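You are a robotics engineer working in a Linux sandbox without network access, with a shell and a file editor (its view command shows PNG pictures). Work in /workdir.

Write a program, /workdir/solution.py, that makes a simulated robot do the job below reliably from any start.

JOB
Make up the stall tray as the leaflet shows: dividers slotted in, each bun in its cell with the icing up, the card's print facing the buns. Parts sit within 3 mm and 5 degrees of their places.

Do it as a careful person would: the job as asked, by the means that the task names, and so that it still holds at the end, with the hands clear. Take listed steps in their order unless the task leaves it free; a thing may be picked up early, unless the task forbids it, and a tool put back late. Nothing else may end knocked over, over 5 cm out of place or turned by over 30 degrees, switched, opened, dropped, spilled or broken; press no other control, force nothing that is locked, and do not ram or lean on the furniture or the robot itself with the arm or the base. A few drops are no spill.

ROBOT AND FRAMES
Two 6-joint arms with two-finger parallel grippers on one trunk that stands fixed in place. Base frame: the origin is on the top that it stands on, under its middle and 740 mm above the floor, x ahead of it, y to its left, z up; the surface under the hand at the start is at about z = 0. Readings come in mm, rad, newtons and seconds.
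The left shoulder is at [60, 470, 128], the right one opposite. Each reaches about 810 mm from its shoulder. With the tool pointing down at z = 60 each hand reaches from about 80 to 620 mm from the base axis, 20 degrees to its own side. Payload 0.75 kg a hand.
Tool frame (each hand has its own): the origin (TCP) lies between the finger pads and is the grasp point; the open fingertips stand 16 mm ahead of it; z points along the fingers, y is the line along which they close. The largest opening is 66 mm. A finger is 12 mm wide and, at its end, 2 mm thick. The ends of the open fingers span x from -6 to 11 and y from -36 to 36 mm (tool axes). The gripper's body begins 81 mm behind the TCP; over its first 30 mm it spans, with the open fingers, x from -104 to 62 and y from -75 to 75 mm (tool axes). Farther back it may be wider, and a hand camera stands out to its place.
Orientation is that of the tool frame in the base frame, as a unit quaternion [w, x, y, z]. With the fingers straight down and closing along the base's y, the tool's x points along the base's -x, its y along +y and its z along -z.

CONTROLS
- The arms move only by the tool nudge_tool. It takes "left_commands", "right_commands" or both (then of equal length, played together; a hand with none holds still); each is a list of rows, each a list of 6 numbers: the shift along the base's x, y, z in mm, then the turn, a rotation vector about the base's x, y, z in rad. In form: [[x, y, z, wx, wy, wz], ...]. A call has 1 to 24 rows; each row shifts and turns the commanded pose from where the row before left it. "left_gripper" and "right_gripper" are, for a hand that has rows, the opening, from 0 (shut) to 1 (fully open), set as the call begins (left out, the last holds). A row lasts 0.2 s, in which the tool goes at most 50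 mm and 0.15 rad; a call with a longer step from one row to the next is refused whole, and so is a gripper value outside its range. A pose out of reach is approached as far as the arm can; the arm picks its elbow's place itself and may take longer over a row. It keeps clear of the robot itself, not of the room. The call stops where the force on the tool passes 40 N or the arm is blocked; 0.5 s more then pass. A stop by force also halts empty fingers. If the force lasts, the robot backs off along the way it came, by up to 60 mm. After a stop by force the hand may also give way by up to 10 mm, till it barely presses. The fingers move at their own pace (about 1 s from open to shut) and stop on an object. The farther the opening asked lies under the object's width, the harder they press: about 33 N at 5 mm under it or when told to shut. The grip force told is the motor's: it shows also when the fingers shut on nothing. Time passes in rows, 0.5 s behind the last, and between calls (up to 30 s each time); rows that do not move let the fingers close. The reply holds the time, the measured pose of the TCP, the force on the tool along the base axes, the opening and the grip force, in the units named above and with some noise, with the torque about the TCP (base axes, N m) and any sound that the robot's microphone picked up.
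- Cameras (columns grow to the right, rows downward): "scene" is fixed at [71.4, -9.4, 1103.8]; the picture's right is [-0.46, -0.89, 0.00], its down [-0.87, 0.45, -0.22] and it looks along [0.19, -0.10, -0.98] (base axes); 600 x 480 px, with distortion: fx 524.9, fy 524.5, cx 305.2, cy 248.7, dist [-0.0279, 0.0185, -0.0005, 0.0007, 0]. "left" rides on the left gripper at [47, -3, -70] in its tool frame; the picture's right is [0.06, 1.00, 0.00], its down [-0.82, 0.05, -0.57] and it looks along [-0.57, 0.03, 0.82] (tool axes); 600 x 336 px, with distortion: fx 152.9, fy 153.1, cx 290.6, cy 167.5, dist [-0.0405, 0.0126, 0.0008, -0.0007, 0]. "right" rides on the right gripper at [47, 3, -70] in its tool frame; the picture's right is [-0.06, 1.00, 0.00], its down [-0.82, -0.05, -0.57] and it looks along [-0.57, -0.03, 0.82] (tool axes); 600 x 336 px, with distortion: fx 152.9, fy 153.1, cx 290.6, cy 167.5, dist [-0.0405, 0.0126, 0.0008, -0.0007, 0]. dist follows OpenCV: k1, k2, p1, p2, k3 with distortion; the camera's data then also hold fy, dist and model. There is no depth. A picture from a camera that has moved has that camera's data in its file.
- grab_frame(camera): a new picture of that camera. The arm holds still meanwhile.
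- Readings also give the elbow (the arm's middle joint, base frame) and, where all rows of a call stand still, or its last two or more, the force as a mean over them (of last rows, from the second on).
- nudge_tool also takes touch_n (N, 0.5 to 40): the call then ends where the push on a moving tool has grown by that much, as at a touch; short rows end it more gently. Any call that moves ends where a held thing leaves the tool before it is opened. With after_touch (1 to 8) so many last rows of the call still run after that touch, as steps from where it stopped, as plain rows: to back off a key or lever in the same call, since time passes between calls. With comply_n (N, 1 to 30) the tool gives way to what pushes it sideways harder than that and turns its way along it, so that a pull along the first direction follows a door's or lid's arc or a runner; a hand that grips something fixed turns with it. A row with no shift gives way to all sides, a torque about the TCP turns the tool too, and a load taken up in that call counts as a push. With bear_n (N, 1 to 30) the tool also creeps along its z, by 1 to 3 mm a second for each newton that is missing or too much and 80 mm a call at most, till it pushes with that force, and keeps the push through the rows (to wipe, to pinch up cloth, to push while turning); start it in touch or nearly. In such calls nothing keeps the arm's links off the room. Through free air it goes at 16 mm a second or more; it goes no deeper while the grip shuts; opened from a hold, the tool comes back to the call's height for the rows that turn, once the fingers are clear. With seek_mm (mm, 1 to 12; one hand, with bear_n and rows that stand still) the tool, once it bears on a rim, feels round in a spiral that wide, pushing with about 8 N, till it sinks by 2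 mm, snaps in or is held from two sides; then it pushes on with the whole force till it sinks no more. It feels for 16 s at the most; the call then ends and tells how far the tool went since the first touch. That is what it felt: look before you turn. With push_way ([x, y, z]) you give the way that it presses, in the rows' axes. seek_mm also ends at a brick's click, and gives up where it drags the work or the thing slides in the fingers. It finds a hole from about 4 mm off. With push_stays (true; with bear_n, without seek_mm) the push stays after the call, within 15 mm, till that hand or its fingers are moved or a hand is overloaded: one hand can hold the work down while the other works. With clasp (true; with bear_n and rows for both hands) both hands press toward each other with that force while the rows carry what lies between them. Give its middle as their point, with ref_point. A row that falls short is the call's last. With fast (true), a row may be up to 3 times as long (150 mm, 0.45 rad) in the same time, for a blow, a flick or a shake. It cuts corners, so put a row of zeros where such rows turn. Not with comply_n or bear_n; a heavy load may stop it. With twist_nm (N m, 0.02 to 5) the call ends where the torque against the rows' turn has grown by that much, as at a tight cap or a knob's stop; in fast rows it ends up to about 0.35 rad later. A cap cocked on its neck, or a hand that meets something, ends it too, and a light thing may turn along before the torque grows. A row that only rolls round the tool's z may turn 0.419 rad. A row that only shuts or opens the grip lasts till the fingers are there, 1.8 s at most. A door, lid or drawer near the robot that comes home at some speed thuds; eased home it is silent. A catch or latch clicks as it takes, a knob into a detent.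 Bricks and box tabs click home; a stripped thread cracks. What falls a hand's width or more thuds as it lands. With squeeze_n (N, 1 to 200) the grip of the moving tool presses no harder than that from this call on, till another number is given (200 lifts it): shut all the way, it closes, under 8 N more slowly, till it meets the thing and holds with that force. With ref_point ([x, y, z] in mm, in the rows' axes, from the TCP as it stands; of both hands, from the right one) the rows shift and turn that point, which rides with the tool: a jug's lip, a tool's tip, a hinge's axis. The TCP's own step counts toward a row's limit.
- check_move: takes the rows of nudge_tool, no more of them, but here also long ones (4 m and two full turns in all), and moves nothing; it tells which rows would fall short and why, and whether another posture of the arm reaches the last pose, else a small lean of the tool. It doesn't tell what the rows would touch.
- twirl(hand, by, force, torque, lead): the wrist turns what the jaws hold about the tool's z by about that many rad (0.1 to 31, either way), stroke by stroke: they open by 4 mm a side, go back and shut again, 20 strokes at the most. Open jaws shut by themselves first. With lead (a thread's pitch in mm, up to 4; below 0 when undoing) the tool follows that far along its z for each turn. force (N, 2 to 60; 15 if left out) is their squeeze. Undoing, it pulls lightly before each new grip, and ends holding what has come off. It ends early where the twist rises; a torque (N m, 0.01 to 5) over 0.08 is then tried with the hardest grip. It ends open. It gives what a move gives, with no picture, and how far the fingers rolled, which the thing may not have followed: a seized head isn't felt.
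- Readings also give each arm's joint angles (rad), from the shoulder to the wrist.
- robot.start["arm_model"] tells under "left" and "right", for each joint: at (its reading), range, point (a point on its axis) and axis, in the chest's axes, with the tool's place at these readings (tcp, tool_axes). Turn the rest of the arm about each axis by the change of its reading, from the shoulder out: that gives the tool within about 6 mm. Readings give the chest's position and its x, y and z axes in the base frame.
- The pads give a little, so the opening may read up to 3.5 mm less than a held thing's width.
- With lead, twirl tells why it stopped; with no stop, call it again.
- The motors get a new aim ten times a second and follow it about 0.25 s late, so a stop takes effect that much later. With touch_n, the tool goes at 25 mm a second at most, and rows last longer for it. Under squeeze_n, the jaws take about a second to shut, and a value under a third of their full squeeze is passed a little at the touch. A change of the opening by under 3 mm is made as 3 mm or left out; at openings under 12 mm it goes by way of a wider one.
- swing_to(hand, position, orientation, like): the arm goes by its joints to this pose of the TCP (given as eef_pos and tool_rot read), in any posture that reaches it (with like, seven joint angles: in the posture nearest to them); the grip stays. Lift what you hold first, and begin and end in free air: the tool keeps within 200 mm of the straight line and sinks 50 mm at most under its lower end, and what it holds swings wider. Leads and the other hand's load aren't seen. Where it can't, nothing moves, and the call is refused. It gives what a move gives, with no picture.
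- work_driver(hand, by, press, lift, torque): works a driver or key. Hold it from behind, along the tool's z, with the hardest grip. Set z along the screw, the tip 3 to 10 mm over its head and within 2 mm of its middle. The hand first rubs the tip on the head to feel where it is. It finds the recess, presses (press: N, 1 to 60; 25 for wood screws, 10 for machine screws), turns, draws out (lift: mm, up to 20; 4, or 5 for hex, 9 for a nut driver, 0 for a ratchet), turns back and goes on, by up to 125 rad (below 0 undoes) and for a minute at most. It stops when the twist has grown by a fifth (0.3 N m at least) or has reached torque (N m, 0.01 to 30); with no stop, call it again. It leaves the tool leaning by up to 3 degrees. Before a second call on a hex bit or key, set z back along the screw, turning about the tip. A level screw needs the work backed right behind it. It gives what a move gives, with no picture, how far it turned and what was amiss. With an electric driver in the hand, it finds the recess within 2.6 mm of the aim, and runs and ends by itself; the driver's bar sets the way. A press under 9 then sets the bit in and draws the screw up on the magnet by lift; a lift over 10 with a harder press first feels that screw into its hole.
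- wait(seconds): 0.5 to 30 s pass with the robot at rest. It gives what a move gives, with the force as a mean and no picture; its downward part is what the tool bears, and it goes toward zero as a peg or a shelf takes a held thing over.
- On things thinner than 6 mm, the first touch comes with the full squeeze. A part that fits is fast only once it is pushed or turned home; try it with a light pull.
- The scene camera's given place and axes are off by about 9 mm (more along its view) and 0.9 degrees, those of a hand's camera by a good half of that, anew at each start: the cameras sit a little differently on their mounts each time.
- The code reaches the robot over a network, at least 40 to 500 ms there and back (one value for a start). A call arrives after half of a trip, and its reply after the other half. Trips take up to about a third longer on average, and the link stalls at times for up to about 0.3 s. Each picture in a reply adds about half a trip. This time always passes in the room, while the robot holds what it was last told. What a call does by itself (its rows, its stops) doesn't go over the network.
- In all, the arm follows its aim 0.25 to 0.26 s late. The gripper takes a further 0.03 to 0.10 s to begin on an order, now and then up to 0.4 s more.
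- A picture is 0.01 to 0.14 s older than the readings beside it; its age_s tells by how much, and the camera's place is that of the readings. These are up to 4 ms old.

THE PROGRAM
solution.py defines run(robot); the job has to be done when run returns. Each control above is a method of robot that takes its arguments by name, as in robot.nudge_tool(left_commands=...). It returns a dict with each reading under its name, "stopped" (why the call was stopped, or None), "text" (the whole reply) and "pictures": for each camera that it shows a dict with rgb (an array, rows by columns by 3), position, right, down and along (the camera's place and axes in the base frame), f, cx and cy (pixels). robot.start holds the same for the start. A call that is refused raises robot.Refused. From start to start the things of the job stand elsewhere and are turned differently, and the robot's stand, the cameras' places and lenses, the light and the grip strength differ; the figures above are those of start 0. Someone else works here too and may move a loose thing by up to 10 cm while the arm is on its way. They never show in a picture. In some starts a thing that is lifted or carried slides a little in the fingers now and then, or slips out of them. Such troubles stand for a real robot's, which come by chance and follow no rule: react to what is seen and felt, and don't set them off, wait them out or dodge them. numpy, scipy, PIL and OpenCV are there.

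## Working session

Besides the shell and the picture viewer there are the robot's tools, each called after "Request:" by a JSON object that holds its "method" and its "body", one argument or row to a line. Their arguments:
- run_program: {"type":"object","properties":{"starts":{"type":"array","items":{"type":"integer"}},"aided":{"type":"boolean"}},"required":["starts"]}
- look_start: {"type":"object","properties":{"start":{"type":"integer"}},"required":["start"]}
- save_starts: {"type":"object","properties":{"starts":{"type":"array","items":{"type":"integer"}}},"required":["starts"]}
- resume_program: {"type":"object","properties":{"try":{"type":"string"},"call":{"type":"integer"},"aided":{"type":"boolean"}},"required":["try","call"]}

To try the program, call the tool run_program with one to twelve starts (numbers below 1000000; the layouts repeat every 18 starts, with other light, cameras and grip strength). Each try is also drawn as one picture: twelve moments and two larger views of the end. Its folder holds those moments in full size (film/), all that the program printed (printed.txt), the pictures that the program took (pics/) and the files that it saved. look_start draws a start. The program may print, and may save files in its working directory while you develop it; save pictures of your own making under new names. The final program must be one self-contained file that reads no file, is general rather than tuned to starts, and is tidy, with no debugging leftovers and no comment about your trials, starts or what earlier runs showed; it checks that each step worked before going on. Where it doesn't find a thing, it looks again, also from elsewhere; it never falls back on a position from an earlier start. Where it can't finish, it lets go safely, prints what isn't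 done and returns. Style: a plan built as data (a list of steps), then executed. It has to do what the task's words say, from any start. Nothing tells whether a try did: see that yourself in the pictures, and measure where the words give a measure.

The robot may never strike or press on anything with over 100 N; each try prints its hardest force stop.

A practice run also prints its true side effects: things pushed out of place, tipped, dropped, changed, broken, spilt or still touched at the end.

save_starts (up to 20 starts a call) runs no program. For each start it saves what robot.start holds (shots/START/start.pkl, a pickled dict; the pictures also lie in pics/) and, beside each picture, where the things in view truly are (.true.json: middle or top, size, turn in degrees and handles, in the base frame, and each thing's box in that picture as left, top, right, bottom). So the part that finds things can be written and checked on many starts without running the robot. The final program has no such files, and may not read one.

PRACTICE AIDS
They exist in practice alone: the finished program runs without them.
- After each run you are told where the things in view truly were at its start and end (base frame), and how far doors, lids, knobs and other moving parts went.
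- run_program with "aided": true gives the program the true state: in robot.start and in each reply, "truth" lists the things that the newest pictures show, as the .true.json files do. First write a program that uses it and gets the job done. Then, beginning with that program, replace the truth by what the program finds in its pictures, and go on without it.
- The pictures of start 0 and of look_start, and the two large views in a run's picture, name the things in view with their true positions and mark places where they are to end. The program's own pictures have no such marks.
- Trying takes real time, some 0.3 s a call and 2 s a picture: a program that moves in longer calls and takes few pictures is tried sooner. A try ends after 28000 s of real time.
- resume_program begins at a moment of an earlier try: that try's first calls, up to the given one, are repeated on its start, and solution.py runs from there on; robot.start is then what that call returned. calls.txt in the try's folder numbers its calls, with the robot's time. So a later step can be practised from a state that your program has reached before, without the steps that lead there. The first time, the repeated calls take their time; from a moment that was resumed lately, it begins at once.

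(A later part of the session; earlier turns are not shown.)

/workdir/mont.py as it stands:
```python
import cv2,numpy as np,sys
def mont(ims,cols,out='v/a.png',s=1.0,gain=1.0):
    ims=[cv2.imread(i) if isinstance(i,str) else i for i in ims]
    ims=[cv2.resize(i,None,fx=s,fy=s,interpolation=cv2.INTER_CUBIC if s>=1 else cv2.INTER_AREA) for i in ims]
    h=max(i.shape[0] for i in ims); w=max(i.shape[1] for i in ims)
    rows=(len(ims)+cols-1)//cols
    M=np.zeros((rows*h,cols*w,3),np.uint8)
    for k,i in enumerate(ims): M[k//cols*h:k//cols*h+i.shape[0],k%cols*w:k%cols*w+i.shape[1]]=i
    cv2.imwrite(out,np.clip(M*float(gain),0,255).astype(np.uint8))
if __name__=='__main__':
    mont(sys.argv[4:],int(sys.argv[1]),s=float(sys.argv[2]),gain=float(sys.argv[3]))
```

View /workdir/v/b.png

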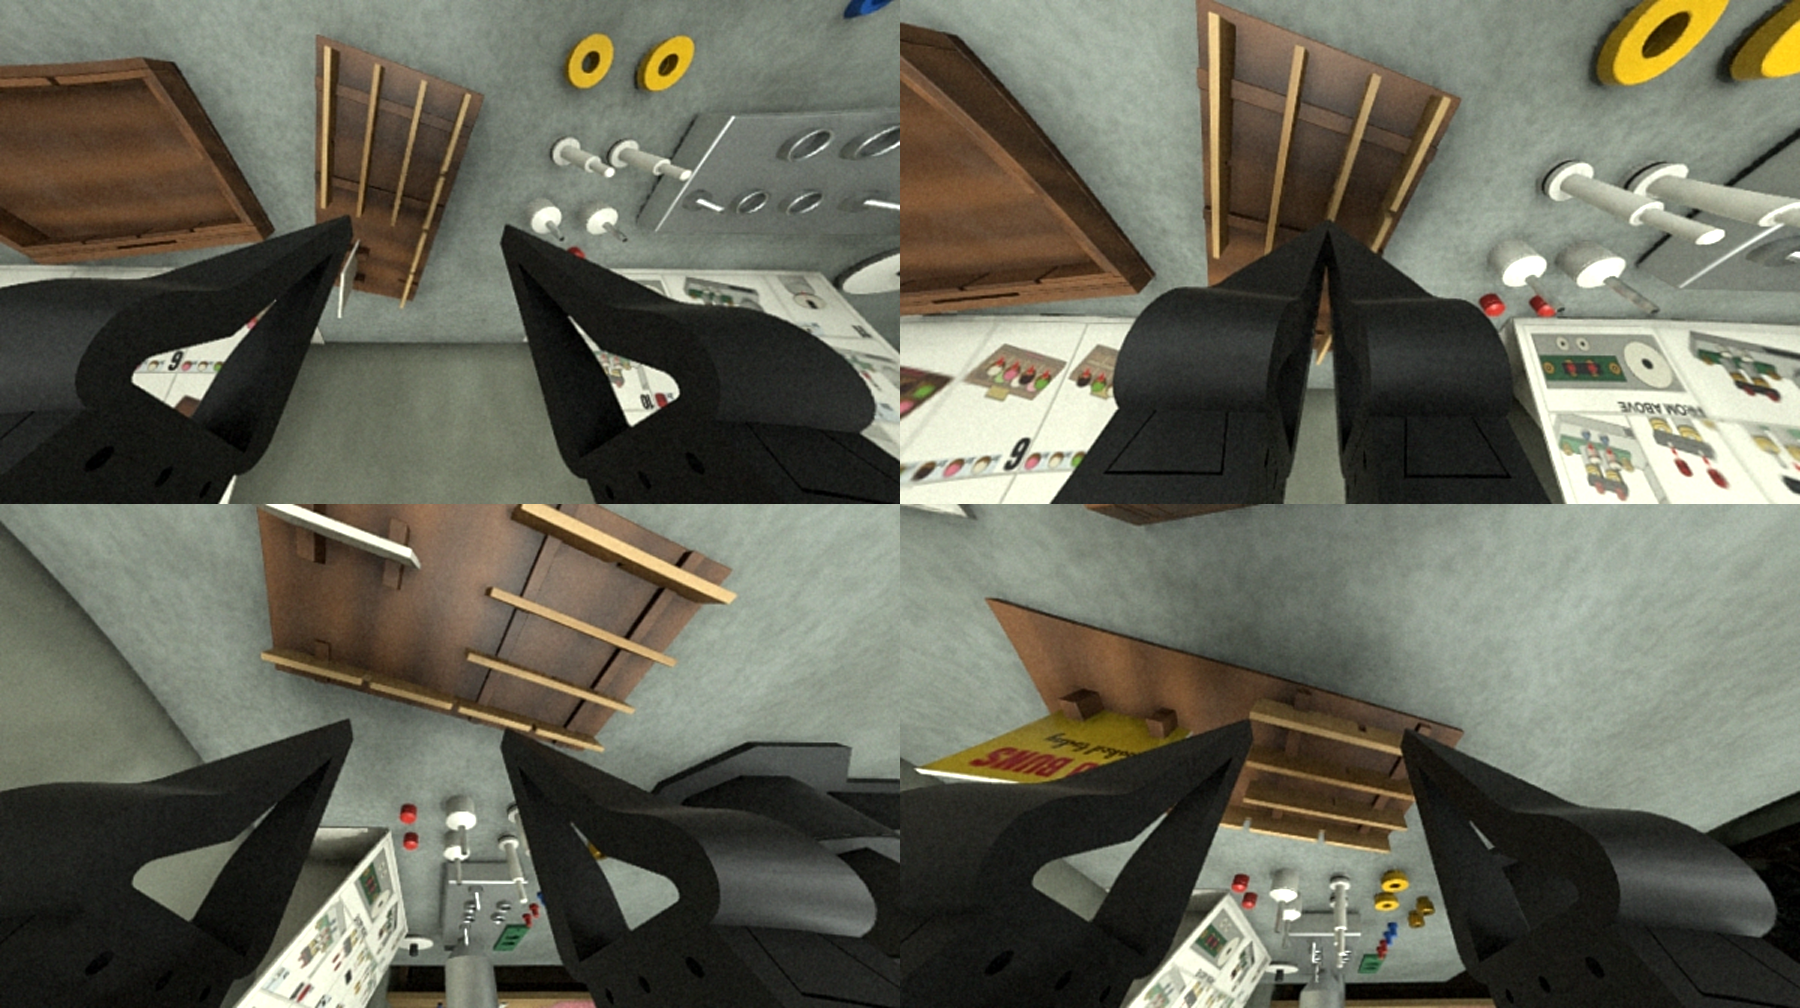

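View /workdir/v/a.png

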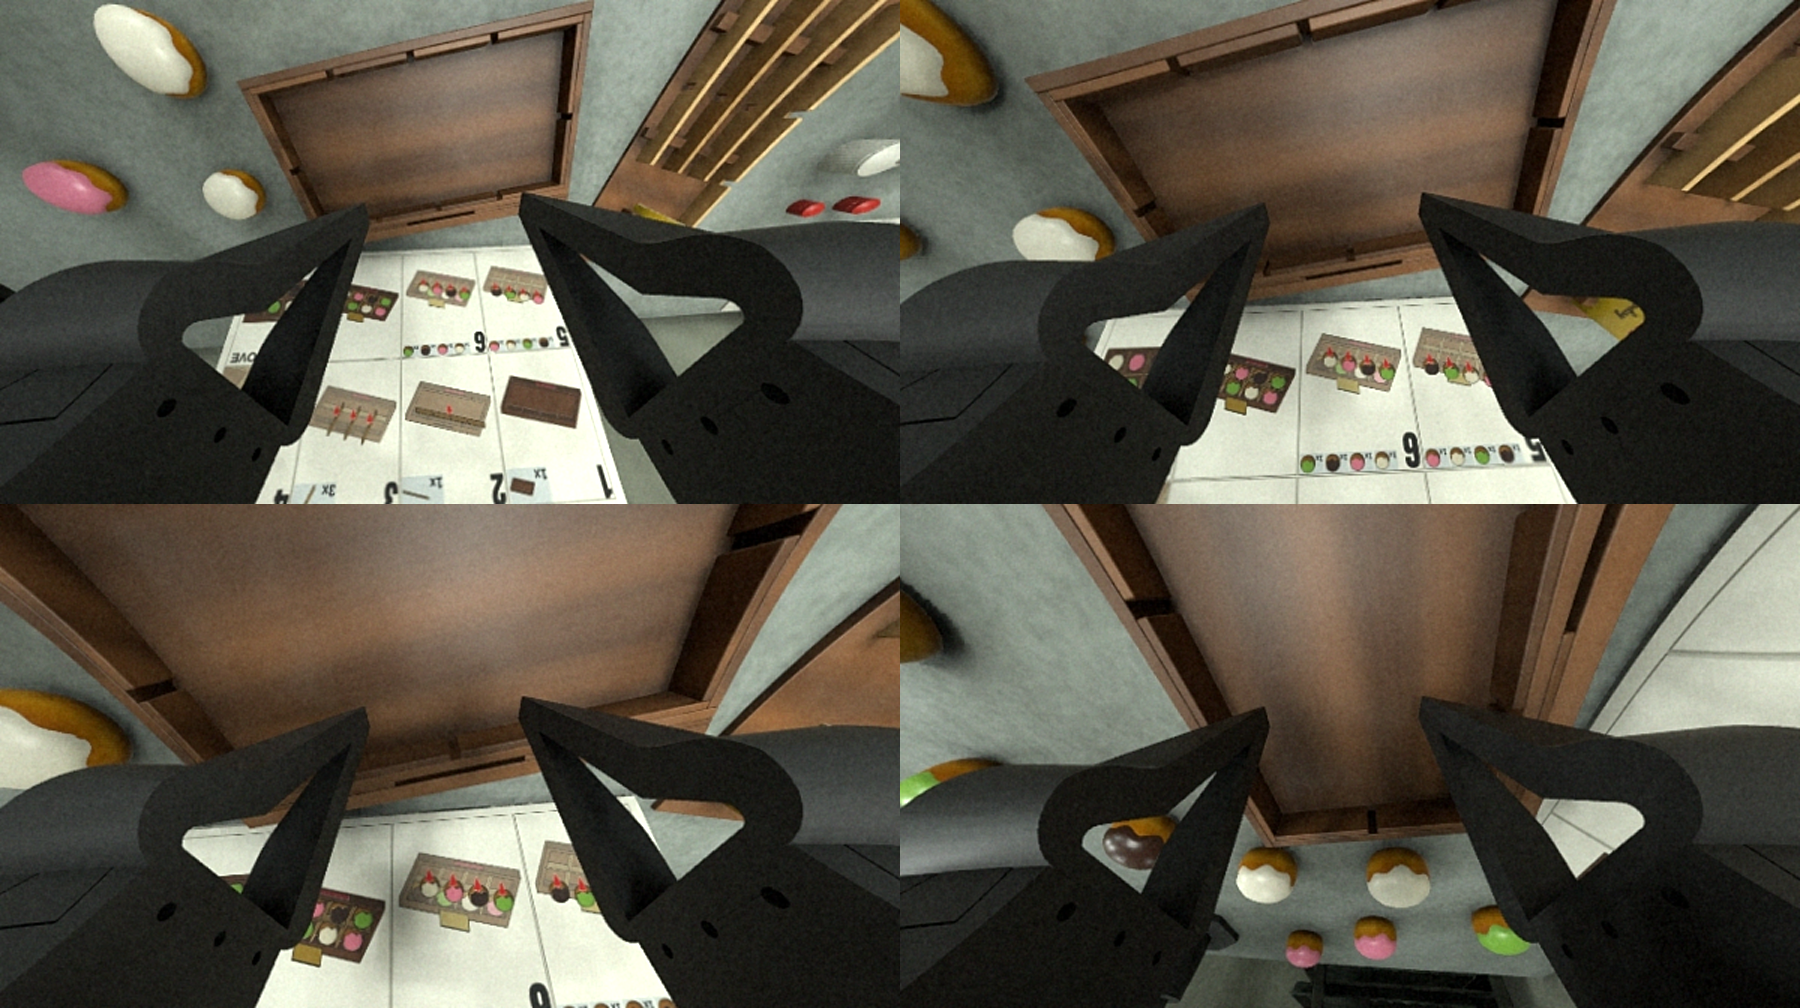

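```bash
cd /workdir; cat > kin.py <<'EOF'
import numpy as np
from scipy.spatial.transform import Rotation as Ro
def quat(q): return Ro.from_quat([q[1],q[2],q[3],q[0]]).as_matrix()
def rot(w): return Ro.from_rotvec(w).as_matrix()
def logr(R): return Ro.from_matrix(R).as_rotvec()
def pose(R,p):
    T=np.eye(4); T[:3,:3]=R; T[:3,3]=p; return T
J6=[0,1,3,4,5,6]
class Kin:
    def __init__(s,st,h):
        m=st['arm_model'][h]; s.h=h
        s.at=np.array(m['at'])[J6]; s.pt=np.array(m['point'])[J6]+[0,0,128.]; s.ax=np.array(m['axis'])[J6]; s.ax/=np.linalg.norm(s.ax,axis=1)[:,None]
        s.rng=np.array(m['range'])[J6]
        s.T0=pose(Ro.from_matrix(np.array(m['tool_axes']).T).as_matrix(),np.array(m['tcp'])+[0,0,128.])
    def fk(s,q,jac=False):
        T=np.eye(4); A=[];P=[]
        for a,p,d in zip(s.ax,s.pt,q-s.at):
            A.append(T[:3,:3]@a); P.append(T[:3,:3]@p+T[:3,3])
            R=rot(a*d); T=T@pose(R,p-R@p)
        T=T@s.T0
        if not jac: return T
        A=np.array(A);P=np.array(P)
        return T,np.vstack([np.cross(A,T[:3,3]-P).T,A.T])
    def ik(s,T,q):
        q=q.copy()
        for i in range(50):
            U,J=s.fk(q,True); e=np.r_[T[:3,3]-U[:3,3],logr(T[:3,:3]@U[:3,:3].T)]
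            d=np.linalg.solve(J,e); q+=d*min(1,0.3/max(abs(d).max(),1e-9))
            if abs(d).max()<1e-7: break
        return q
EOF
python3 - <<'EOF'
import pickle,numpy as np
from kin import *
np.set_printoptions(precision=1,suppress=True,linewidth=160)
st=pickle.load(open('shots/9/start.pkl','rb'))
L=pickle.load(open('runs/004_start9/log.pkl','rb'))
K={h:Kin(st,h) for h in('left','right')}
for h in K:
    T=K[h].fk(np.zeros(6),True); print(T[0]); print(T[1])
qp={h:K[h].at for h in K}
for e in L:
    if e[0]=='go':
        _,h,p,R,r=e; q=np.array(r[h+'_joint angles'])[J6]; T=K[h].fk(q); Tr=pose(quat(r[h+'_tool_rot']),r[h+'_eef_pos'])
        qr=K[h].ik(Tr,q); qc=K[h].ik(pose(R,p),q)
        print(h[0],'fk err',T[:3,3]-Tr[:3,3],'cmd-q mrad',(qc-qr)*1e3,'moved',(qr-qp[h])*1e3); qp[h]=qr
p=[e for e in L if e[0]=='pic'][0][2]; print(p['taken'], {k:v for k,v in p['pictures']['left'].items() if k!='rgb'})
EOF
```

```text
[[  1.    0.   -0.  119.4]
 [ -0.    1.    0.  470. ]
 [  0.   -0.    1.  927.8]
 [  0.    0.    0.    1. ]]
[[ -0.  799.8 499.8   0.  199.7   0. ]
 [-59.4  -0.   -0.    0.1  -0.    0.1]
 [ -0.  -59.4   0.1   0.    0.1  -0. ]
 [  0.    0.    0.    0.    0.   -0. ]
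 [  0.    1.    1.    0.    1.   -0. ]
 [ -1.    0.   -0.   -1.   -0.   -1. ]]
[[   1.    -0.    -0.   119.4]
 [   0.     1.    -0.  -470. ]
 [   0.     0.     1.   928. ]
 [   0.     0.     0.     1. ]]
[[ -0.  800.  499.9  -0.  199.8  -0.1]
 [ 59.4  -0.   -0.   -0.1  -0.   -0.1]
 [  0.  -59.4   0.1  -0.    0.1  -0. ]
 [  0.    0.    0.   -0.    0.   -0. ]
 [  0.    1.    1.   -0.    1.   -0. ]
 [  1.    0.   -0.    1.    0.    1. ]]
l fk err [ 0.3 -0.1  0.4] cmd-q mrad [-1.9 -2.7 -3.   5.2 -6.  -0.5] moved [ 479.1 -116.4  385.5   -2.9 -267.6  478.3]
l fk err [-0.4 -0.2 -0.2] cmd-q mrad [-0.7 22.2 -4.6  7.1 -7.5 -3.7] moved [  82.4  115.4  196.4   -1.8 -333.7   86.6]
l fk err [-0.1  0.1 -0.6] cmd-q mrad [-2.8 17.9 -7.3  6.6 -4.9 -3.6] moved [ 2.1  4.3  2.7  0.5 -2.6 -0. ]
l fk err [ 0.1 -0.3  0.4] cmd-q mrad [ -6.9   1.8  -6.9  15.  -10.8  -5.1] moved [-137.2  281.5 -455.7   -8.1  194.9 1430.9]
l fk err [-0.   0.5  0.3] cmd-q mrad [ -7.2 -28.4  23.4  15.6 -28.9 -13.4] moved [ 346.8  -10.7  169.6   -0.7 -141.1  354.8]
l fk err [-0.4  0.1 -0.3] cmd-q mrad [ -6.  -26.1  -2.9  11.7  -4.8 -10.9] moved [   -1.2   -89.3  -235.6     3.8   325.9 -1572.9]
l fk err [-0.3  0.1  0.2] cmd-q mrad [ -6.6 -18.7   5.8   5.8  10.3  -8.2] moved [-683.5 -497.2  340.4    5.4  125.8 -686.7]
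r fk err [0.1 0.  0.3] cmd-q mrad [ -6.5 -16.5  29.6   8.3 -17.2  -2.2] moved [ 789.8  725.8 -836.2   -5.4  103.3  787. ]
r fk err [0.2 0.1 0.3] cmd-q mrad [ -5.9 -44.4  20.2   6.4 -15.5  -4.2] moved [  -0.6  -26.2  375.3    1.8 -313.6    1.8]
r fk err [ 0.6 -0.   0.1] cmd-q mrad [-4.3  1.8  0.4  6.9 -4.4 -5.4] moved [ -46.1   65.8   19.1   -0.6 -122.5  -43.4]
r fk err [-0.1  0.2 -0.3] cmd-q mrad [ -6.5 -32.5  -4.7   7.5  -0.7  -8.7] moved [ 110.8 -129.1  299.1   -0.4 -134.3  111.9]
r fk err [-0.   0.2  0. ] cmd-q mrad [ -5.8 -39.8  18.3  15.9 -32.1  -6.8] moved [-134.   -70.4  111.4   -8.5  -26.3 1435.6]
r fk err [-0.1  0.1 -0.4] cmd-q mrad [ -3.8 -27.5 -21.3  13.4   7.7 -10.4] moved [   -2.3   -66.2   -77.5     2.5   132.2 -1567.3]
r fk err [ 0.3 -0.4  0.1] cmd-q mrad [ -5.1 -23.2  -9.2  16.5  -5.9  -9. ] moved [ 100.8 -225.5  388.  -729.8 -462.9  459.8]
 {'position': array([282.1, 328. , 268.6]), 'right': array([-0.1,  1. ,  0. ]), 'down': array([0.8, 0. , 0.6]), 'along': array([ 0.6,  0. , -0.8]), 'f': 152.9, 'cx': 290.6, 'cy': 167.5, 'fy': 153.1, 'dist': array([-0.,  0.,  0., -0.,  0.]), 'model': 'radial', 'age_s': 0.05}
```

```bash
cd /workdir; cat > exp.py <<'EOF'
import numpy as np, pickle
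from kin import *
def down(yaw, lean=0.0, side=0.0):
    return Ro.from_euler('z',yaw,degrees=True).as_matrix()@Ro.from_euler('y',-lean,degrees=True).as_matrix()@Ro.from_euler('x',side,degrees=True).as_matrix()@np.diag([-1.,1,-1])
class X:
    def __init__(s,robot):
        s.r=robot; st=s.st=s.last=robot.start; s.LOG=[('start',st)]
        s.cmd={h:pose(quat(st[h+'_tool_rot']),st[h+'_eef_pos']) for h in('left','right')}
        s.K={h:Kin(st,h) for h in s.cmd}
    def q(s,h):
        r=s.last; return s.K[h].ik(pose(quat(r[h+'_tool_rot']),r[h+'_eef_pos']),np.array(r[h+'_joint angles'])[J6])
    def go(s,h,T,still=0,**k):
        T0=s.cmd[h]; d=T[:3,3]-T0[:3,3]; w=logr(T[:3,:3]@T0[:3,:3].T)
        n=int(max(np.ceil(np.linalg.norm(d)/35),np.ceil(np.linalg.norm(w)/0.12),1))
        rows=[list(np.r_[d,w]/n)]*n+[[0]*6]*still
        while rows:
            r=s.r.nudge_tool(**{h+'_commands':rows[:24]},**k); rows=rows[24:]
        s.cmd[h]=T; s.last=r; s.LOG.append(('go',h,T,r))
        if r['stopped']: print(r['stopped'])
        return r
    def wait(s,t):
        s.last=s.r.wait(seconds=t); s.LOG.append(('wait',s.last))
    def pic(s,c):
        r=s.r.grab_frame(camera=c); s.LOG.append(('pic',c,r,s.last)); return r
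    def save(s): pickle.dump(s.LOG,open('log.pkl','wb'))
EOF
cat > solution.py <<'EOF'
import sys; sys.path.insert(0,'/workdir')
from exp import *
def run(robot):
    x=X(robot); h='right'
    x.go('left',pose(down(0),[300,450,250]))
    x.pic('scene')
    x.go(h,pose(down(-40),[340,-80,130]),2)
    qc=x.K[h].ik(x.cmd[h],x.q(h))
    seq=list(range(0,64,4))+list(range(56,-64,-4))+list(range(-56,24,4))
    for i,a in enumerate(seq):
        x.go(h,x.K[h].fk(qc+a*1e-3*np.array([.5,1,-1,1,1,1])))
        if i%15==14: x.wait(2); x.wait(5)
        if i%3==0: x.pic(h)
    rs=np.random.RandomState(0)
    for i in range(36):
        yaw=rs.uniform(-110,130); lean=rs.uniform(-25,15)
        if i<18: p=[rs.uniform(310,390),rs.uniform(-150,-40),rs.uniform(130,200)]
        else: p=[rs.uniform(310,380),rs.uniform(-190,-40),rs.uniform(70,100)]
        x.go(h,pose(down(yaw,lean,rs.uniform(-8,8)),p),2); x.pic(h)
    for o in (0.75,0.5,0.25,0.08,0):
        x.go(h,pose(down(-60,0),[330,-100,120]),6,right_gripper=o); x.pic(h)
    x.save()
EOF
```

```text
(no output)
```

Request:
{"method": "run_program", "body": {
  "starts": [9]
}}

```text
start 9: the program ran to its end; ended at 334 s after 189 calls; force stops 0; side effects: none; picture: runs/005_start9/film.png
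truly, at the start (base frame, mm): wooden stall tray middle [367.0, -43.0, 14.0], turned -82.0 degrees; long divider middle [417.0, 325.0, 17.0], turned -15.0 degrees; short divider middle [339.0, 305.0, 17.0], turned -15.0 degrees; short divider middle [328.0, 266.0, 17.0], turned -15.0 degrees; short divider middle [318.0, 228.0, 17.0], turned -15.0 degrees; stall card middle [483.0, 224.0, 41.0], turned -15.0 degrees; strawberry bun middle [282.0, -486.0, 19.0], turned -164.0 degrees; vanilla bun middle [402.0, -267.0, 19.0], turned -51.0 degrees; pandan bun middle [76.0, -161.0, 19.0], turned 51.0 degrees; chocolate bun middle [133.0, -43.0, 19.0], turned 53.0 degrees; pandan bun middle [526.0, -377.0, 19.0], turned -117.0 degrees; chocolate bun middle [181.0, -218.0, 19.0], turned 141.0 degrees; strawberry bun middle [386.0, -422.0, 19.0], turned -69.0 degrees; vanilla bun middle [281.0, -269.0, 19.0], turned 87.0 degrees; nozzle middle [400.0, 470.0, 34.0], turned -90.0 degrees; piston middle [325.0, 475.0, 44.0], turned -90.0 degrees
truly, at the end (base frame, mm): wooden stall tray middle [338.0, -126.0, 14.0], turned -78.0 degrees; long divider middle [417.0, 325.0, 17.0], turned -15.0 degrees; short divider middle [339.0, 305.0, 17.0], turned -15.0 degrees; short divider middle [328.0, 266.0, 17.0], turned -15.0 degrees; short divider middle [318.0, 228.0, 17.0], turned -15.0 degrees; stall card middle [483.0, 224.0, 41.0], turned -15.0 degrees; strawberry bun middle [282.0, -486.0, 19.0], turned -164.0 degrees; vanilla bun middle [408.0, -315.0, 19.0], turned -41.0 degrees; pandan bun middle [76.0, -161.0, 19.0], turned 51.0 degrees; chocolate bun middle [133.0, -43.0, 19.0], turned 53.0 degrees; pandan bun middle [526.0, -377.0, 19.0], turned -117.0 degrees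; chocolate bun middle [181.0, -218.0, 19.0], turned 141.0 degrees; strawberry bun middle [386.0, -422.0, 19.0], turned -69.0 degrees; vanilla bun middle [257.0, -305.0, 19.0], turned 46.0 degrees; piston middle [325.0, 475.0, 44.0], turned -90.0 degrees; piston middle [325.0, 540.0, 44.0], turned -90.0 degrees
```

```bash
cd /workdir; python3 - <<'EOF'
import pickle,numpy as np,glob
from kin import *
np.set_printoptions(precision=1,suppress=True,linewidth=160)
L=pickle.load(open(glob.glob('runs/005*/log.pkl')[0],'rb')); st=L[0][1]; h='right'; K=Kin(st,h)
n=0
for e in L[3:]:
    if e[0] in('go','wait'):
        r=e[-1]; q=np.array(r[h+'_joint angles'])[J6]; Tr=pose(quat(r[h+'_tool_rot']),r[h+'_eef_pos']); qr=K.ik(Tr,q)
        if e[0]=='go': qc=K.ik(e[2],q)
        if n==0: q0=qc
        print(e[0][0],r['time'],'%5.0f'%((qc-q0)[1]*1e3),' '.join('%6.1f'%a for a in (q-q0)*1e3),np.array(r[h+'_wrist_force'])); n+=1
        if n>72: break
EOF
```

```text
g 5.8     0    7.9   13.0  -14.5  -16.9   20.8   12.8 [ -7.1 -11.3  -3.9]
g 7.2    -0    9.9   13.0  -16.5  -16.9   20.8   12.8 [-6.5 -8.6 -2.5]
g 9.2     4   11.9   15.0  -18.5  -17.9   22.8   14.8 [-4.3 -6.7 -1.5]
g 10.6     8   11.9   15.0  -18.5   -7.9   22.8   16.8 [-4.2 -6.8 -1.5]
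g 11.8    12   13.9   18.0  -21.5   -5.9   29.8   21.8 [ -6.9 -10.1  -3. ]
g 14.0    16   14.9   20.0  -23.5   -3.9   30.8   26.8 [-3.7 -6.5 -0.2]
g 15.2    20   16.9   25.0  -25.5   -0.9   34.8   28.8 [ -7.5 -11.4  -3.1]
g 16.5    24   20.9   27.0  -26.5   -0.9   37.8   30.8 [ -8.2 -11.1  -4.3]
g 18.4    28   20.9   29.0  -30.5    8.1   39.8   35.8 [ -8.4 -11.3  -3.3]
g 19.8    32   23.9   34.0  -35.5   11.1   46.8   36.8 [ -6.3 -10.9  -2.9]
g 21.1    36   25.9   39.0  -39.5   15.1   53.8   45.8 [ -5.5 -10.7  -2.3]
g 23.1    40   27.9   41.0  -40.5   16.1   53.8   45.8 [-3.  -5.   0.2]
g 24.3    44   28.9   43.0  -42.5   25.1   55.8   50.8 [ -7.8 -11.9  -3.5]
g 25.6    48   30.9   51.0  -49.5   29.1   62.8   54.8 [ -7.7 -11.8  -2.7]
g 27.5    52   32.9   51.0  -53.5   30.1   65.8   54.8 [ -6.5 -10.3  -1.5]
g 28.8    56   34.9   60.0  -63.5   34.1   74.8   64.8 [ -7.  -11.5  -3.6]
w 31.8    56   35.9   60.0  -66.5   34.1   76.8   64.8 [-5.7 -8.6 -3. ]
w 37.8    56   35.9   62.0  -70.5   34.1   76.8   64.8 [-4.7 -6.3 -0.9]
g 39.1    60   39.9   64.0  -70.5   36.1   76.8   70.8 [0.5 0.4 2.7]
g 41.1    56   39.9   64.0  -68.5   43.1   76.8   68.8 [-1.9 -2.8  1.2]
g 42.3    52   37.9   64.0  -66.5   36.1   72.8   68.8 [2.2 4.  3. ]
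g 43.5    48   32.9   64.0  -59.5   36.1   65.8   56.8 [4.4 7.6 2.8]
g 45.6    44   30.9   64.0  -47.5   30.1   55.8   54.8 [5.8 9.2 2.4]
g 46.8    40   28.9   64.0  -47.5   29.1   55.8   52.8 [3.8 6.3 0.5]
g 48.1    36   27.9   62.0  -46.5   23.1   55.8   43.8 [6.7 9.2 1.6]
g 50.3    32   25.9   62.0  -42.5   16.1   50.8   42.8 [4.4 6.9 0.4]
g 51.6    28   21.9   60.0  -42.5   16.1   48.8   40.8 [6.9 9.7 1.9]
g 52.8    24   21.9   60.0  -39.5    9.1   43.8   40.8 [ 7.5 11.5  2.1]
g 54.7    20   21.9   60.0  -37.5    2.1   43.8   33.8 [ 7.7 11.   0.7]
g 56.1    16   16.9   55.0  -28.5    2.1   36.8   30.8 [ 8.3 12.8  1.7]
g 57.3    12   14.9   48.0  -21.5   -2.9   27.8   21.8 [ 8.7 12.7  0.9]
g 59.5     8   13.9   46.0  -19.5   -3.9   25.8   19.8 [ 3.2  5.8 -2.4]
g 60.8     4   11.9   44.0  -18.5  -14.9   25.8   16.8 [ 6.7  9.3 -0.4]
w 63.8     4   11.9   41.0  -16.5  -14.9   25.8   16.8 [ 6.9 10.4  0.4]
w 69.8     4    9.9   37.0  -14.5  -14.9   23.8   16.8 [ 5.9  7.4 -0.3]
g 71.0     0    9.9   37.0  -14.5  -14.9   22.8    7.8 [5.9 8.4 0.2]
g 72.9    -4    7.9   36.0  -12.5  -14.9   20.8    5.8 [5.2 9.4 0.2]
g 74.3    -8    6.9   27.0   -0.5  -21.9    6.8    5.8 [ 7.7 11.1  1.4]
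g 75.6   -12    6.9   27.0   -0.5  -24.9    6.8    5.8 [ 4.7  5.6 -2.1]
g 77.6   -16    2.9   23.0    1.5  -26.9    4.8   -6.2 [ 7.7 12.6  0.6]
g 79.1   -20    0.9   20.0    8.5  -30.9   -4.2   -6.2 [ 8.5 11.   0.1]
g 80.4   -24    0.9   17.0   11.5  -42.9   -4.2   -6.2 [ 8.6 12.8  1.7]
g 82.4   -28   -2.1   11.0   16.5  -42.9  -11.2  -18.2 [ 8.9 13.1  1.4]
g 83.7   -32   -4.1    8.0   18.5  -52.9  -14.2  -20.2 [ 8.8 11.9  1.2]
g 85.0   -36   -6.1    3.0   22.5  -52.9  -19.2  -22.2 [10.1 12.3  1.2]
g 87.0   -40  -11.1    1.0   23.5  -52.9  -19.2  -27.2 [ 8.9 12.6  0.9]
g 88.2   -44  -11.1   -3.0   27.5  -61.9  -25.2  -31.2 [ 8.5 12.   0.7]
g 89.4   -48  -13.1   -4.0   29.5  -61.9  -25.2  -34.2 [ 6.3 10.2 -0.4]
g 91.5   -52  -16.1  -13.0   41.5  -66.9  -37.2  -36.2 [ 8.9 11.8  0.1]
g 92.7   -56  -16.1  -15.0   41.5  -68.9  -37.2  -43.2 [ 5.8  8.5 -1.1]
w 95.7   -56  -18.1  -17.0   41.5  -68.9  -37.2  -43.2 [ 4.8  7.6 -0.6]
w 101.7   -56  -18.1  -20.0   42.5  -70.9  -37.2  -43.2 [ 4.2  4.8 -0.6]
g 102.9   -60  -18.1  -20.0   42.5  -73.9  -37.2  -43.2 [6.7 8.7 0.1]
g 104.8   -56  -19.1  -20.0   44.5  -73.9  -37.2  -43.2 [ 4.1  6.  -1.7]
g 106.1   -52  -18.1  -22.0   44.5  -70.9  -37.2  -43.2 [7.3 9.1 1.5]
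g 107.3   -48  -14.1  -22.0   44.5  -68.9  -37.2  -39.2 [ 3.2  3.7 -1. ]
g 109.4   -44  -14.1  -22.0   44.5  -65.9  -31.2  -32.2 [-3.4 -5.9 -4. ]
g 110.6   -40  -13.1  -24.0   42.5  -61.9  -28.2  -32.2 [-3.6 -5.8 -3.9]
g 111.9   -36   -9.1  -24.0   41.5  -58.9  -28.2  -22.2 [-5.3 -7.4 -3.3]
g 113.8   -32   -7.1  -24.0   32.5  -54.9  -19.2  -20.2 [-6.3 -8.3 -3.7]
g 115.2   -28   -6.1  -22.0   30.5  -51.9  -18.2  -20.2 [ -6.9 -10.   -3.2]
g 116.5   -24   -6.1  -22.0   29.5  -45.9  -16.2  -11.2 [-5.1 -8.8 -2.2]
g 118.7   -20   -4.1  -20.0   25.5  -35.9  -14.2  -11.2 [-8.5 -9.8 -3.7]
g 119.9   -16   -2.1  -17.0   20.5  -35.9   -9.2  -11.2 [-6.8 -9.3 -2.3]
g 121.1   -12   -2.1   -6.0    6.5  -31.9    4.8   -4.2 [ -6.7 -10.6  -2.6]
g 123.1    -8    2.9   -4.0    4.5  -31.9    4.8    0.8 [-4.4 -6.  -0.7]
g 124.3    -4    2.9   -3.0    2.5  -21.9    6.8    0.8 [-6.1 -9.6 -2.6]
w 127.4    -4    2.9   -1.0   -2.5  -21.9    9.8    2.8 [-5.6 -8.8 -2.3]
w 133.5    -4    4.9    1.0   -5.5  -23.9    9.8    2.8 [-3.  -5.8 -0.7]
g 134.9     0    6.9    4.0   -5.5  -19.9   15.8    9.8 [ -7.6 -10.3  -3.4]
g 136.9     4    7.9    4.0   -7.5  -19.9   16.8   12.8 [-1.4 -3.3  0.9]
g 138.1     8   11.9    8.0   -7.5  -16.9   22.8   14.8 [ -7.6 -10.5  -3.3]
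g 139.4    12   11.9   10.0  -11.5   -7.9   25.8   19.8 [ -7.4 -11.4  -4.1]
```

```bash
cd /workdir; d=runs/005_start9/pics; ls $d/*.png | wc -l; python3 mont.py 8 0.38 1.3 $(ls $d/*_right.png | tail -n 48); cat runs/005_start9/printed.txt
```

```text
67
```

View /workdir/v/a.png

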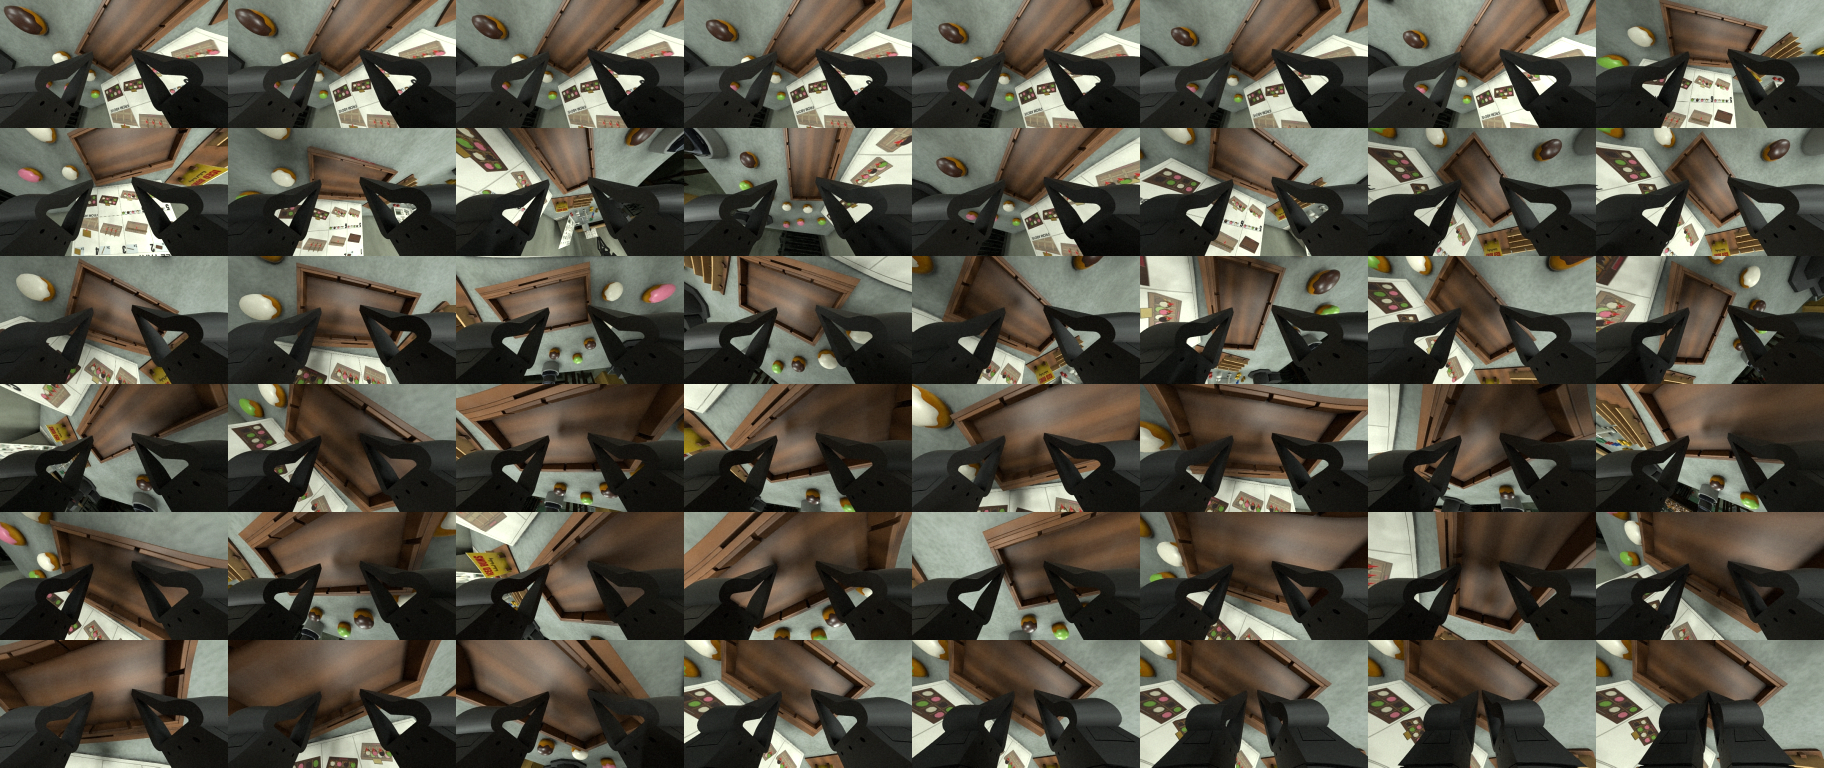

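```bash
cd /workdir; mkdir -p src; cat > src/a_geom.py <<'EOF'
import cv2
import numpy as np
from scipy import ndimage, optimize

# ---------------------------------------------------------------- geometry (mm, rad)

EX, EY, EZ = np.eye(3)
DEG = np.pi / 180


def rot(w):
    return cv2.Rodrigues(np.asarray(w, float))[0]


def rotvec(R):
    s = np.array([R[2, 1] - R[1, 2], R[0, 2] - R[2, 0], R[1, 0] - R[0, 1]]) / 2
    c, n = (np.trace(R) - 1) / 2, np.linalg.norm(s)
    if c < -0.99:
        return cv2.Rodrigues(np.ascontiguousarray(R))[0].ravel()
    return s * (np.arctan2(n, c) / n if n > 1e-12 else 1.0)


def pose(p=(0, 0, 0), R=np.eye(3)):
    T = np.eye(4)
    T[:3, :3], T[:3, 3] = R, p
    return T


def flat(x, y, z=0.0, yaw=0.0):
    return pose((x, y, z), rot(EZ * yaw))


def twist(v):
    return pose(v[:3], rot(v[3:]))


def untwist(T):
    return np.r_[T[:3, 3], rotvec(T[:3, :3])]


def inv(T):
    return pose(-T[:3, :3].T @ T[:3, 3], T[:3, :3].T)


def apply(T, P):
    return np.asarray(P, float) @ T[:3, :3].T + T[:3, 3]


def gap(A, B):
    """Shift and turn, in the outer frame's axes, that take pose B to pose A."""
    return np.r_[A[:3, 3] - B[:3, 3], rotvec(A[:3, :3] @ B[:3, :3].T)]


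def moved(T, v):
    """Pose T shifted by v[:3] and turned about its own origin by v[3:], in the outer frame's axes."""
    return pose(T[:3, 3] + v[:3], rot(v[3:]) @ T[:3, :3] if len(v) > 3 else T[:3, :3])


def yaw_of(T):
    return np.arctan2(T[1, 0], T[0, 0])


def wrap(a):
    return (a + np.pi) % (2 * np.pi) - np.pi


def unit(v):
    return v / np.maximum(np.linalg.norm(v, axis=-1, keepdims=True), 1e-9)


def quat_to_rot(q):
    q = unit(np.asarray(q, float))
    return rot(unit(q[1:]) * 2 * np.arctan2(np.linalg.norm(q[1:]), q[0]))


class Solid:
    """A shape made of blocks less cuts, each (x0, x1, y0, y1, z0, z1), with its edges."""

    def __init__(self, blocks, cuts, top, side):
        self.colours = np.array([side, side, top], float)
        blocks, cuts = np.reshape(blocks, (-1, 3, 2)), np.reshape(cuts, (-1, 3, 2))
        ticks = [np.unique(np.round(np.r_[blocks[:, k].ravel(), cuts[:, k].ravel()], 6)) for k in range(3)]
        mids = np.stack(np.meshgrid(*[(t[1:] + t[:-1]) / 2 for t in ticks], indexing="ij"), -1)[..., None, :]

        def inside(boxes):
            return ((mids > boxes[:, :, 0]) & (mids < boxes[:, :, 1])).all(-1).any(-1)

        full = inside(blocks) & ~inside(cuts)
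        self.boxes = self._merge(full.copy(), ticks)
        self.bounds = np.array([self.boxes[:, 0].min(0), self.boxes[:, 1].max(0)])
        self.edges = self._edges(full, ticks)
        length = np.linalg.norm(self.edges[:, 1] - self.edges[:, 0], axis=1)
        count = np.maximum(np.round(length), 2).astype(int)
        self.edge_of = np.repeat(np.arange(len(count)), count)
        self.share = np.concatenate([(np.arange(n) + 0.5) / n for n in count])
        a, b = self.edges[self.edge_of, 0], self.edges[self.edge_of, 1]
        self.points, self.ways = a + self.share[:, None] * (b - a), unit(b - a)
        self.to_end = np.minimum(self.share, 1 - self.share) * length[self.edge_of]

    @staticmethod
    def _merge(left, ticks):
        boxes = []
        while left.any():
            lo = np.argwhere(left)[0]
            hi = lo + 1
            for k in range(3):
                while hi[k] < left.shape[k] and left[tuple(map(slice, lo, hi + np.eye(3, dtype=int)[k]))].all():
                    hi[k] += 1
            left[tuple(map(slice, lo, hi))] = False
            boxes.append([[ticks[k][i[k]] for k in range(3)] for i in (lo, hi)])
        return np.array(boxes)

    @staticmethod
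    def _edges(full, ticks):
        edges = []
        for k in range(3):
            a, b = (k + 1) % 3, (k + 2) % 3
            f = np.pad(full, 1).transpose(a, b, k).astype(int)
            code = f[:-1, :-1] + 2 * f[1:, :-1] + 4 * f[:-1, 1:] + 8 * f[1:, 1:]
            code[~np.isin(code, (1, 2, 4, 8, 7, 11, 13, 14))] = 0
            for i, j in np.argwhere(code.any(-1)):
                breaks = np.flatnonzero(np.diff(code[i, j]))
                for s, e in zip(breaks[:-1], breaks[1:]):
                    if code[i, j, e]:
                        ends = np.zeros((2, 3))
                        ends[:, a], ends[:, b], ends[:, k] = ticks[a][i], ticks[b][j], (ticks[k][s], ticks[k][e])
                        edges.append(ends)
        return np.array(edges)

    def cast(self, origin, ways):
        """How far each ray from one origin runs till it meets the shape, and the colour there."""
        ways = np.where(np.abs(ways) < 1e-9, 1e-9, ways)
        t = (self.boxes[None] - origin) / ways[:, None, None, :]
        near, far = np.minimum(t[:, :, 0], t[:, :, 1]), np.maximum(t[:, :, 0], t[:, :, 1]).min(-1)
        enter = near.max(-1)
        enter[(enter > far) | (enter < 0)] = np.inf
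        rays, box = np.arange(len(ways)), enter.argmin(1)
        return enter[rays, box], self.colours[near[rays, box].argmax(-1)]
EOF
cat > vis0.py <<'EOF'
exec(open('/workdir/src/a_geom.py').read())
TABLE=np.array([120.,125,118])
class View:
    def __init__(s,pic):
        s.rgb=pic['rgb']; s.image=pic['rgb'].astype(np.float32); s.h,s.w=s.rgb.shape[:2]
        s.f=np.array([pic['f'],pic['fy']]); s.c=np.array([pic['cx'],pic['cy']]); s.dist=np.array(pic['dist'],float)
        U,_,V=np.linalg.svd(np.array([pic['right'],pic['down'],pic['along']]).T)
        s.told=pose(pic['position'],U@V); s.free=np.ones((s.h,s.w),bool)
    def project(s,P):
        z=np.maximum(P[...,2],1e-3); x,y=np.clip(P[...,0]/z,-4,4),np.clip(P[...,1]/z,-4,4)
        k1,k2,p1,p2,k3=s.dist; r2=x*x+y*y; g=1+r2*(k1+r2*(k2+r2*k3))
        return np.stack([x*g+2*p1*x*y+p2*(r2+2*x*x),y*g+p1*(r2+2*y*y)+2*p2*x*y],-1)*s.f+s.c
    def rays(s,uv):
        uv=np.asarray(uv,float); P=np.concatenate([(uv-s.c)/s.f,np.ones(uv.shape[:-1]+(1,))],-1)
        for _ in range(12): P[...,:2]-=0.6*(s.project(P)-uv)/s.f
        return P
    def at(s,uv,img=None):
        uv=uv.astype(np.float32)
        return cv2.remap(s.image if img is None else img,uv[...,0],uv[...,1],cv2.INTER_LINEAR,borderMode=cv2.BORDER_REPLICATE)
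    def usable(s,uv,m=3):
        ok=(uv[:,0]>m)&(uv[:,0]<s.w-1-m)&(uv[:,1]>m)&(uv[:,1]<s.h-1-m)
        i=np.round(uv[ok]).astype(int); ok[ok]=s.free[i[:,1],i[:,0]]
        return ok
def cast(things,ways):
    best=np.full(len(ways),np.inf); col=np.tile(TABLE,(len(ways),1))
    for so,T in things:
        t,c=so.cast(inv(T)[:3,3],ways@T[:3,:3]); m=t<best; best[m]=t[m]; col[m]=c[m]
    return best,col
def samples(v,so,T,things,step=3.0):
    P=apply(T,so.points); uv=v.project(P); d=v.project(P+0.1*so.ways@T[:3,:3].T)-uv; sc=np.linalg.norm(d,axis=1)*10
    ok=(P[:,2]>15)&v.usable(uv)&(so.to_end*sc>1.2)&(np.linalg.norm(P[:,:2],axis=1)<1.9*P[:,2])
    cum=np.floor(np.cumsum(sc*ok)/step); ok&=np.diff(np.r_[-1,cum])>0
    i=np.flatnonzero(ok)
    i=i[cast(things,P[i])[0]>1-0.05/P[i,2]]
    t=unit(d[i]); n=np.c_[-t[:,1],t[:,0]]
    cs=[cast(things,P[i]/P[i,2:]+np.c_[sg*n/v.f,0*n[:,0]])[1] for sg in(-1,1)]
    return i,uv[i],n,np.log(cs[1]/cs[0])
def measure(v,uv,n,want,reach):
    s=np.arange(-reach-1.5,reach+1.51,0.5); t=np.c_[n[:,1],-n[:,0]]
    pr=sum(v.at(uv[:,None]+s[None,:,None]*n[:,None]+k*t[:,None]) for k in(-1,0,1))/3
    g=pr[:,4:]-pr[:,:-4]; mean=(pr[:,4:]+pr[:,:-4])/2+12; s=s[2:-2]
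    known=np.abs(want).max(1)>0.05; w=unit(np.where(known[:,None],want,1.0))
    raw=(g*w[:,None]).sum(-1); rel=(g/mean*w[:,None]).sum(-1)
    raw[~known]=np.abs(raw[~known]); rel[~known]=np.abs(rel[~known])*0.7
    a,b,c=raw[:,:-2],raw[:,1:-1],raw[:,2:]
    peak=(b>a)&(b>=c)&(b>0)
    off=s[1:-1]+0.25*(c-a)/np.maximum(2*b-a-c,1e-6)*peak
    return off,np.where(peak,np.clip(rel[:,1:-1],0,None),0)
def fit(v,so,T,others=(),prior=None,stages=((14,6),(8,3),(4,1.5),(2.5,0.7),(2,0.45))):
    T0=T; W=np.diag(1/np.array([30,30,30,.2,.2,.2])**2) if prior is None else prior
    for reach,sig in stages:
        i,uv,n,want=samples(v,so,T,[(so,T),*others])
        if len(i)<10: return T,None
        off,st=measure(v,uv,n,want,reach); st=np.clip((st-0.08)/0.4,0,1)
        cnt=np.bincount(so.edge_of[i])[so.edge_of[i]]
        for it in range(8):
            P=apply(T,so.points[i]); u=v.project(P); cur=((u-uv)*n).sum(1)
            G=np.stack([((v.project(P+0.01*e)-u)*n).sum(1)*100 for e in np.eye(3)],1); J=np.c_[G,np.cross(P,G)]
            r=off-cur[:,None]; lik=st*np.exp(-0.5*(r/sig)**2); tot=lik.sum(1)
            res=(lik*r).sum(1)/(tot+1e-9); w=tot/(tot+0.15)
            wt=w/sig**2/(1+cnt/15)
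            H=(J*wt[:,None]).T@J
            d=np.linalg.solve(H+W,J.T@(wt*res)-W@untwist(T@inv(T0))); T=twist(d)@T
    return T,dict(i=i,uv=uv+n*(cur+res)[:,None],n=n,w=w,res=res,H=H,score=w.mean(),u0=u,want=want)
def draw(v,fits,s=2):
    im=cv2.resize(np.clip(v.rgb[...,::-1]*1.3,0,255).astype(np.uint8),None,fx=s,fy=s,interpolation=cv2.INTER_CUBIC)
    for f in fits:
        if f is None: continue
        for u,w in zip(f['u0'],f['w']):
            cv2.circle(im,tuple(int(a) for a in np.round(((u+.5)*s-.5)*16)),12,(0,255,0) if w>0.4 else (0,0,255),-1,cv2.LINE_AA,4)
    return im
def finger_free(v):
    im=cv2.GaussianBlur(v.image,(0,0),1.2); m=(im.max(-1)<85)&(im[...,0]-im[...,2]<3+0.12*im[...,0]); m[:115]=False
    m=ndimage.binary_opening(m,iterations=2); lab,n=ndimage.label(m); keep=np.unique(lab[-1]); m=np.isin(lab,keep[keep>0])
    v.free=~ndimage.binary_dilation(m,iterations=4)
WT,WS=(125,85,62),(65,40,24)
def tray(p):
    X,Y0,Y1,H,ix,iy,fl,gw,gd,pitch,sx,sy,sw=p
    cuts=[(-ix,ix,-iy,iy,fl,H),(-ix-gd,ix+gd,-gw/2,gw/2,fl,H),(-sx,sx,sy-sw/2,sy+sw/2,10,H)]+[(k*pitch-gw/2,k*pitch+gw/2,-iy-gd,iy+gd,fl,H) for k in(-1,0,1)]
    return Solid([(-X,X,-Y0,Y1,0,H)],cuts,WT,WS)
P0=np.array([153.5,81.5,97.5,28,141.5,69.5,6,6,5,72,40.5,87,4.])
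EOF
cat > t1.py <<'EOF'
from vis0 import *
import pickle,glob,time
from mont import mont
np.set_printoptions(precision=1,suppress=True,linewidth=160)
L=pickle.load(open(glob.glob('runs/005*/log.pkl')[0],'rb'))
so=tray(P0); Tt=flat(367,-43,0,-82*DEG)@flat(0,-8)
pics=[e for e in L if e[0]=='pic' and e[1]=='right']
ims=[]
for k in [0,24,26,30]:
    v=View(pics[k][2]['pictures']['right']); finger_free(v); t=time.time()
    T0=inv(v.told)@Tt
    best=None
    for a in(-.08,0,.08):
      for b in(-.08,0,.08):
        T,f=fit(v,so,twist([0,0,0,a,b,0])@T0)
        if f and (best is None or f['score']>best[1]['score']): best=T,f
    T,f=best
    g=gap(Tt@inv(T),v.told); print(k,f['score'],g[:3],g[3:]/DEG,time.time()-t); ims.append(draw(v,[f],3)[:650,300:1500])
mont(ims,2,s=0.75)
EOF
python3 t1.py
```

```text
0 0.7481495573541265 [ 3.3 -6.  12. ] [ 2.9  3.3 -0.5] 0.4023723602294922
24 0.6527332700394403 [ 1.3 -5.5  7.9] [ 3.6  1.8 -1.5] 0.4208838939666748
26 0.7280028486766025 [ 0.9 -5.1 10.7] [2.5 3.8 0.3] 0.38577842712402344
30 0.735113957106805 [ 8.3 -5.8  4.4] [4.3 3.1 1.2] 0.4378023147583008
```

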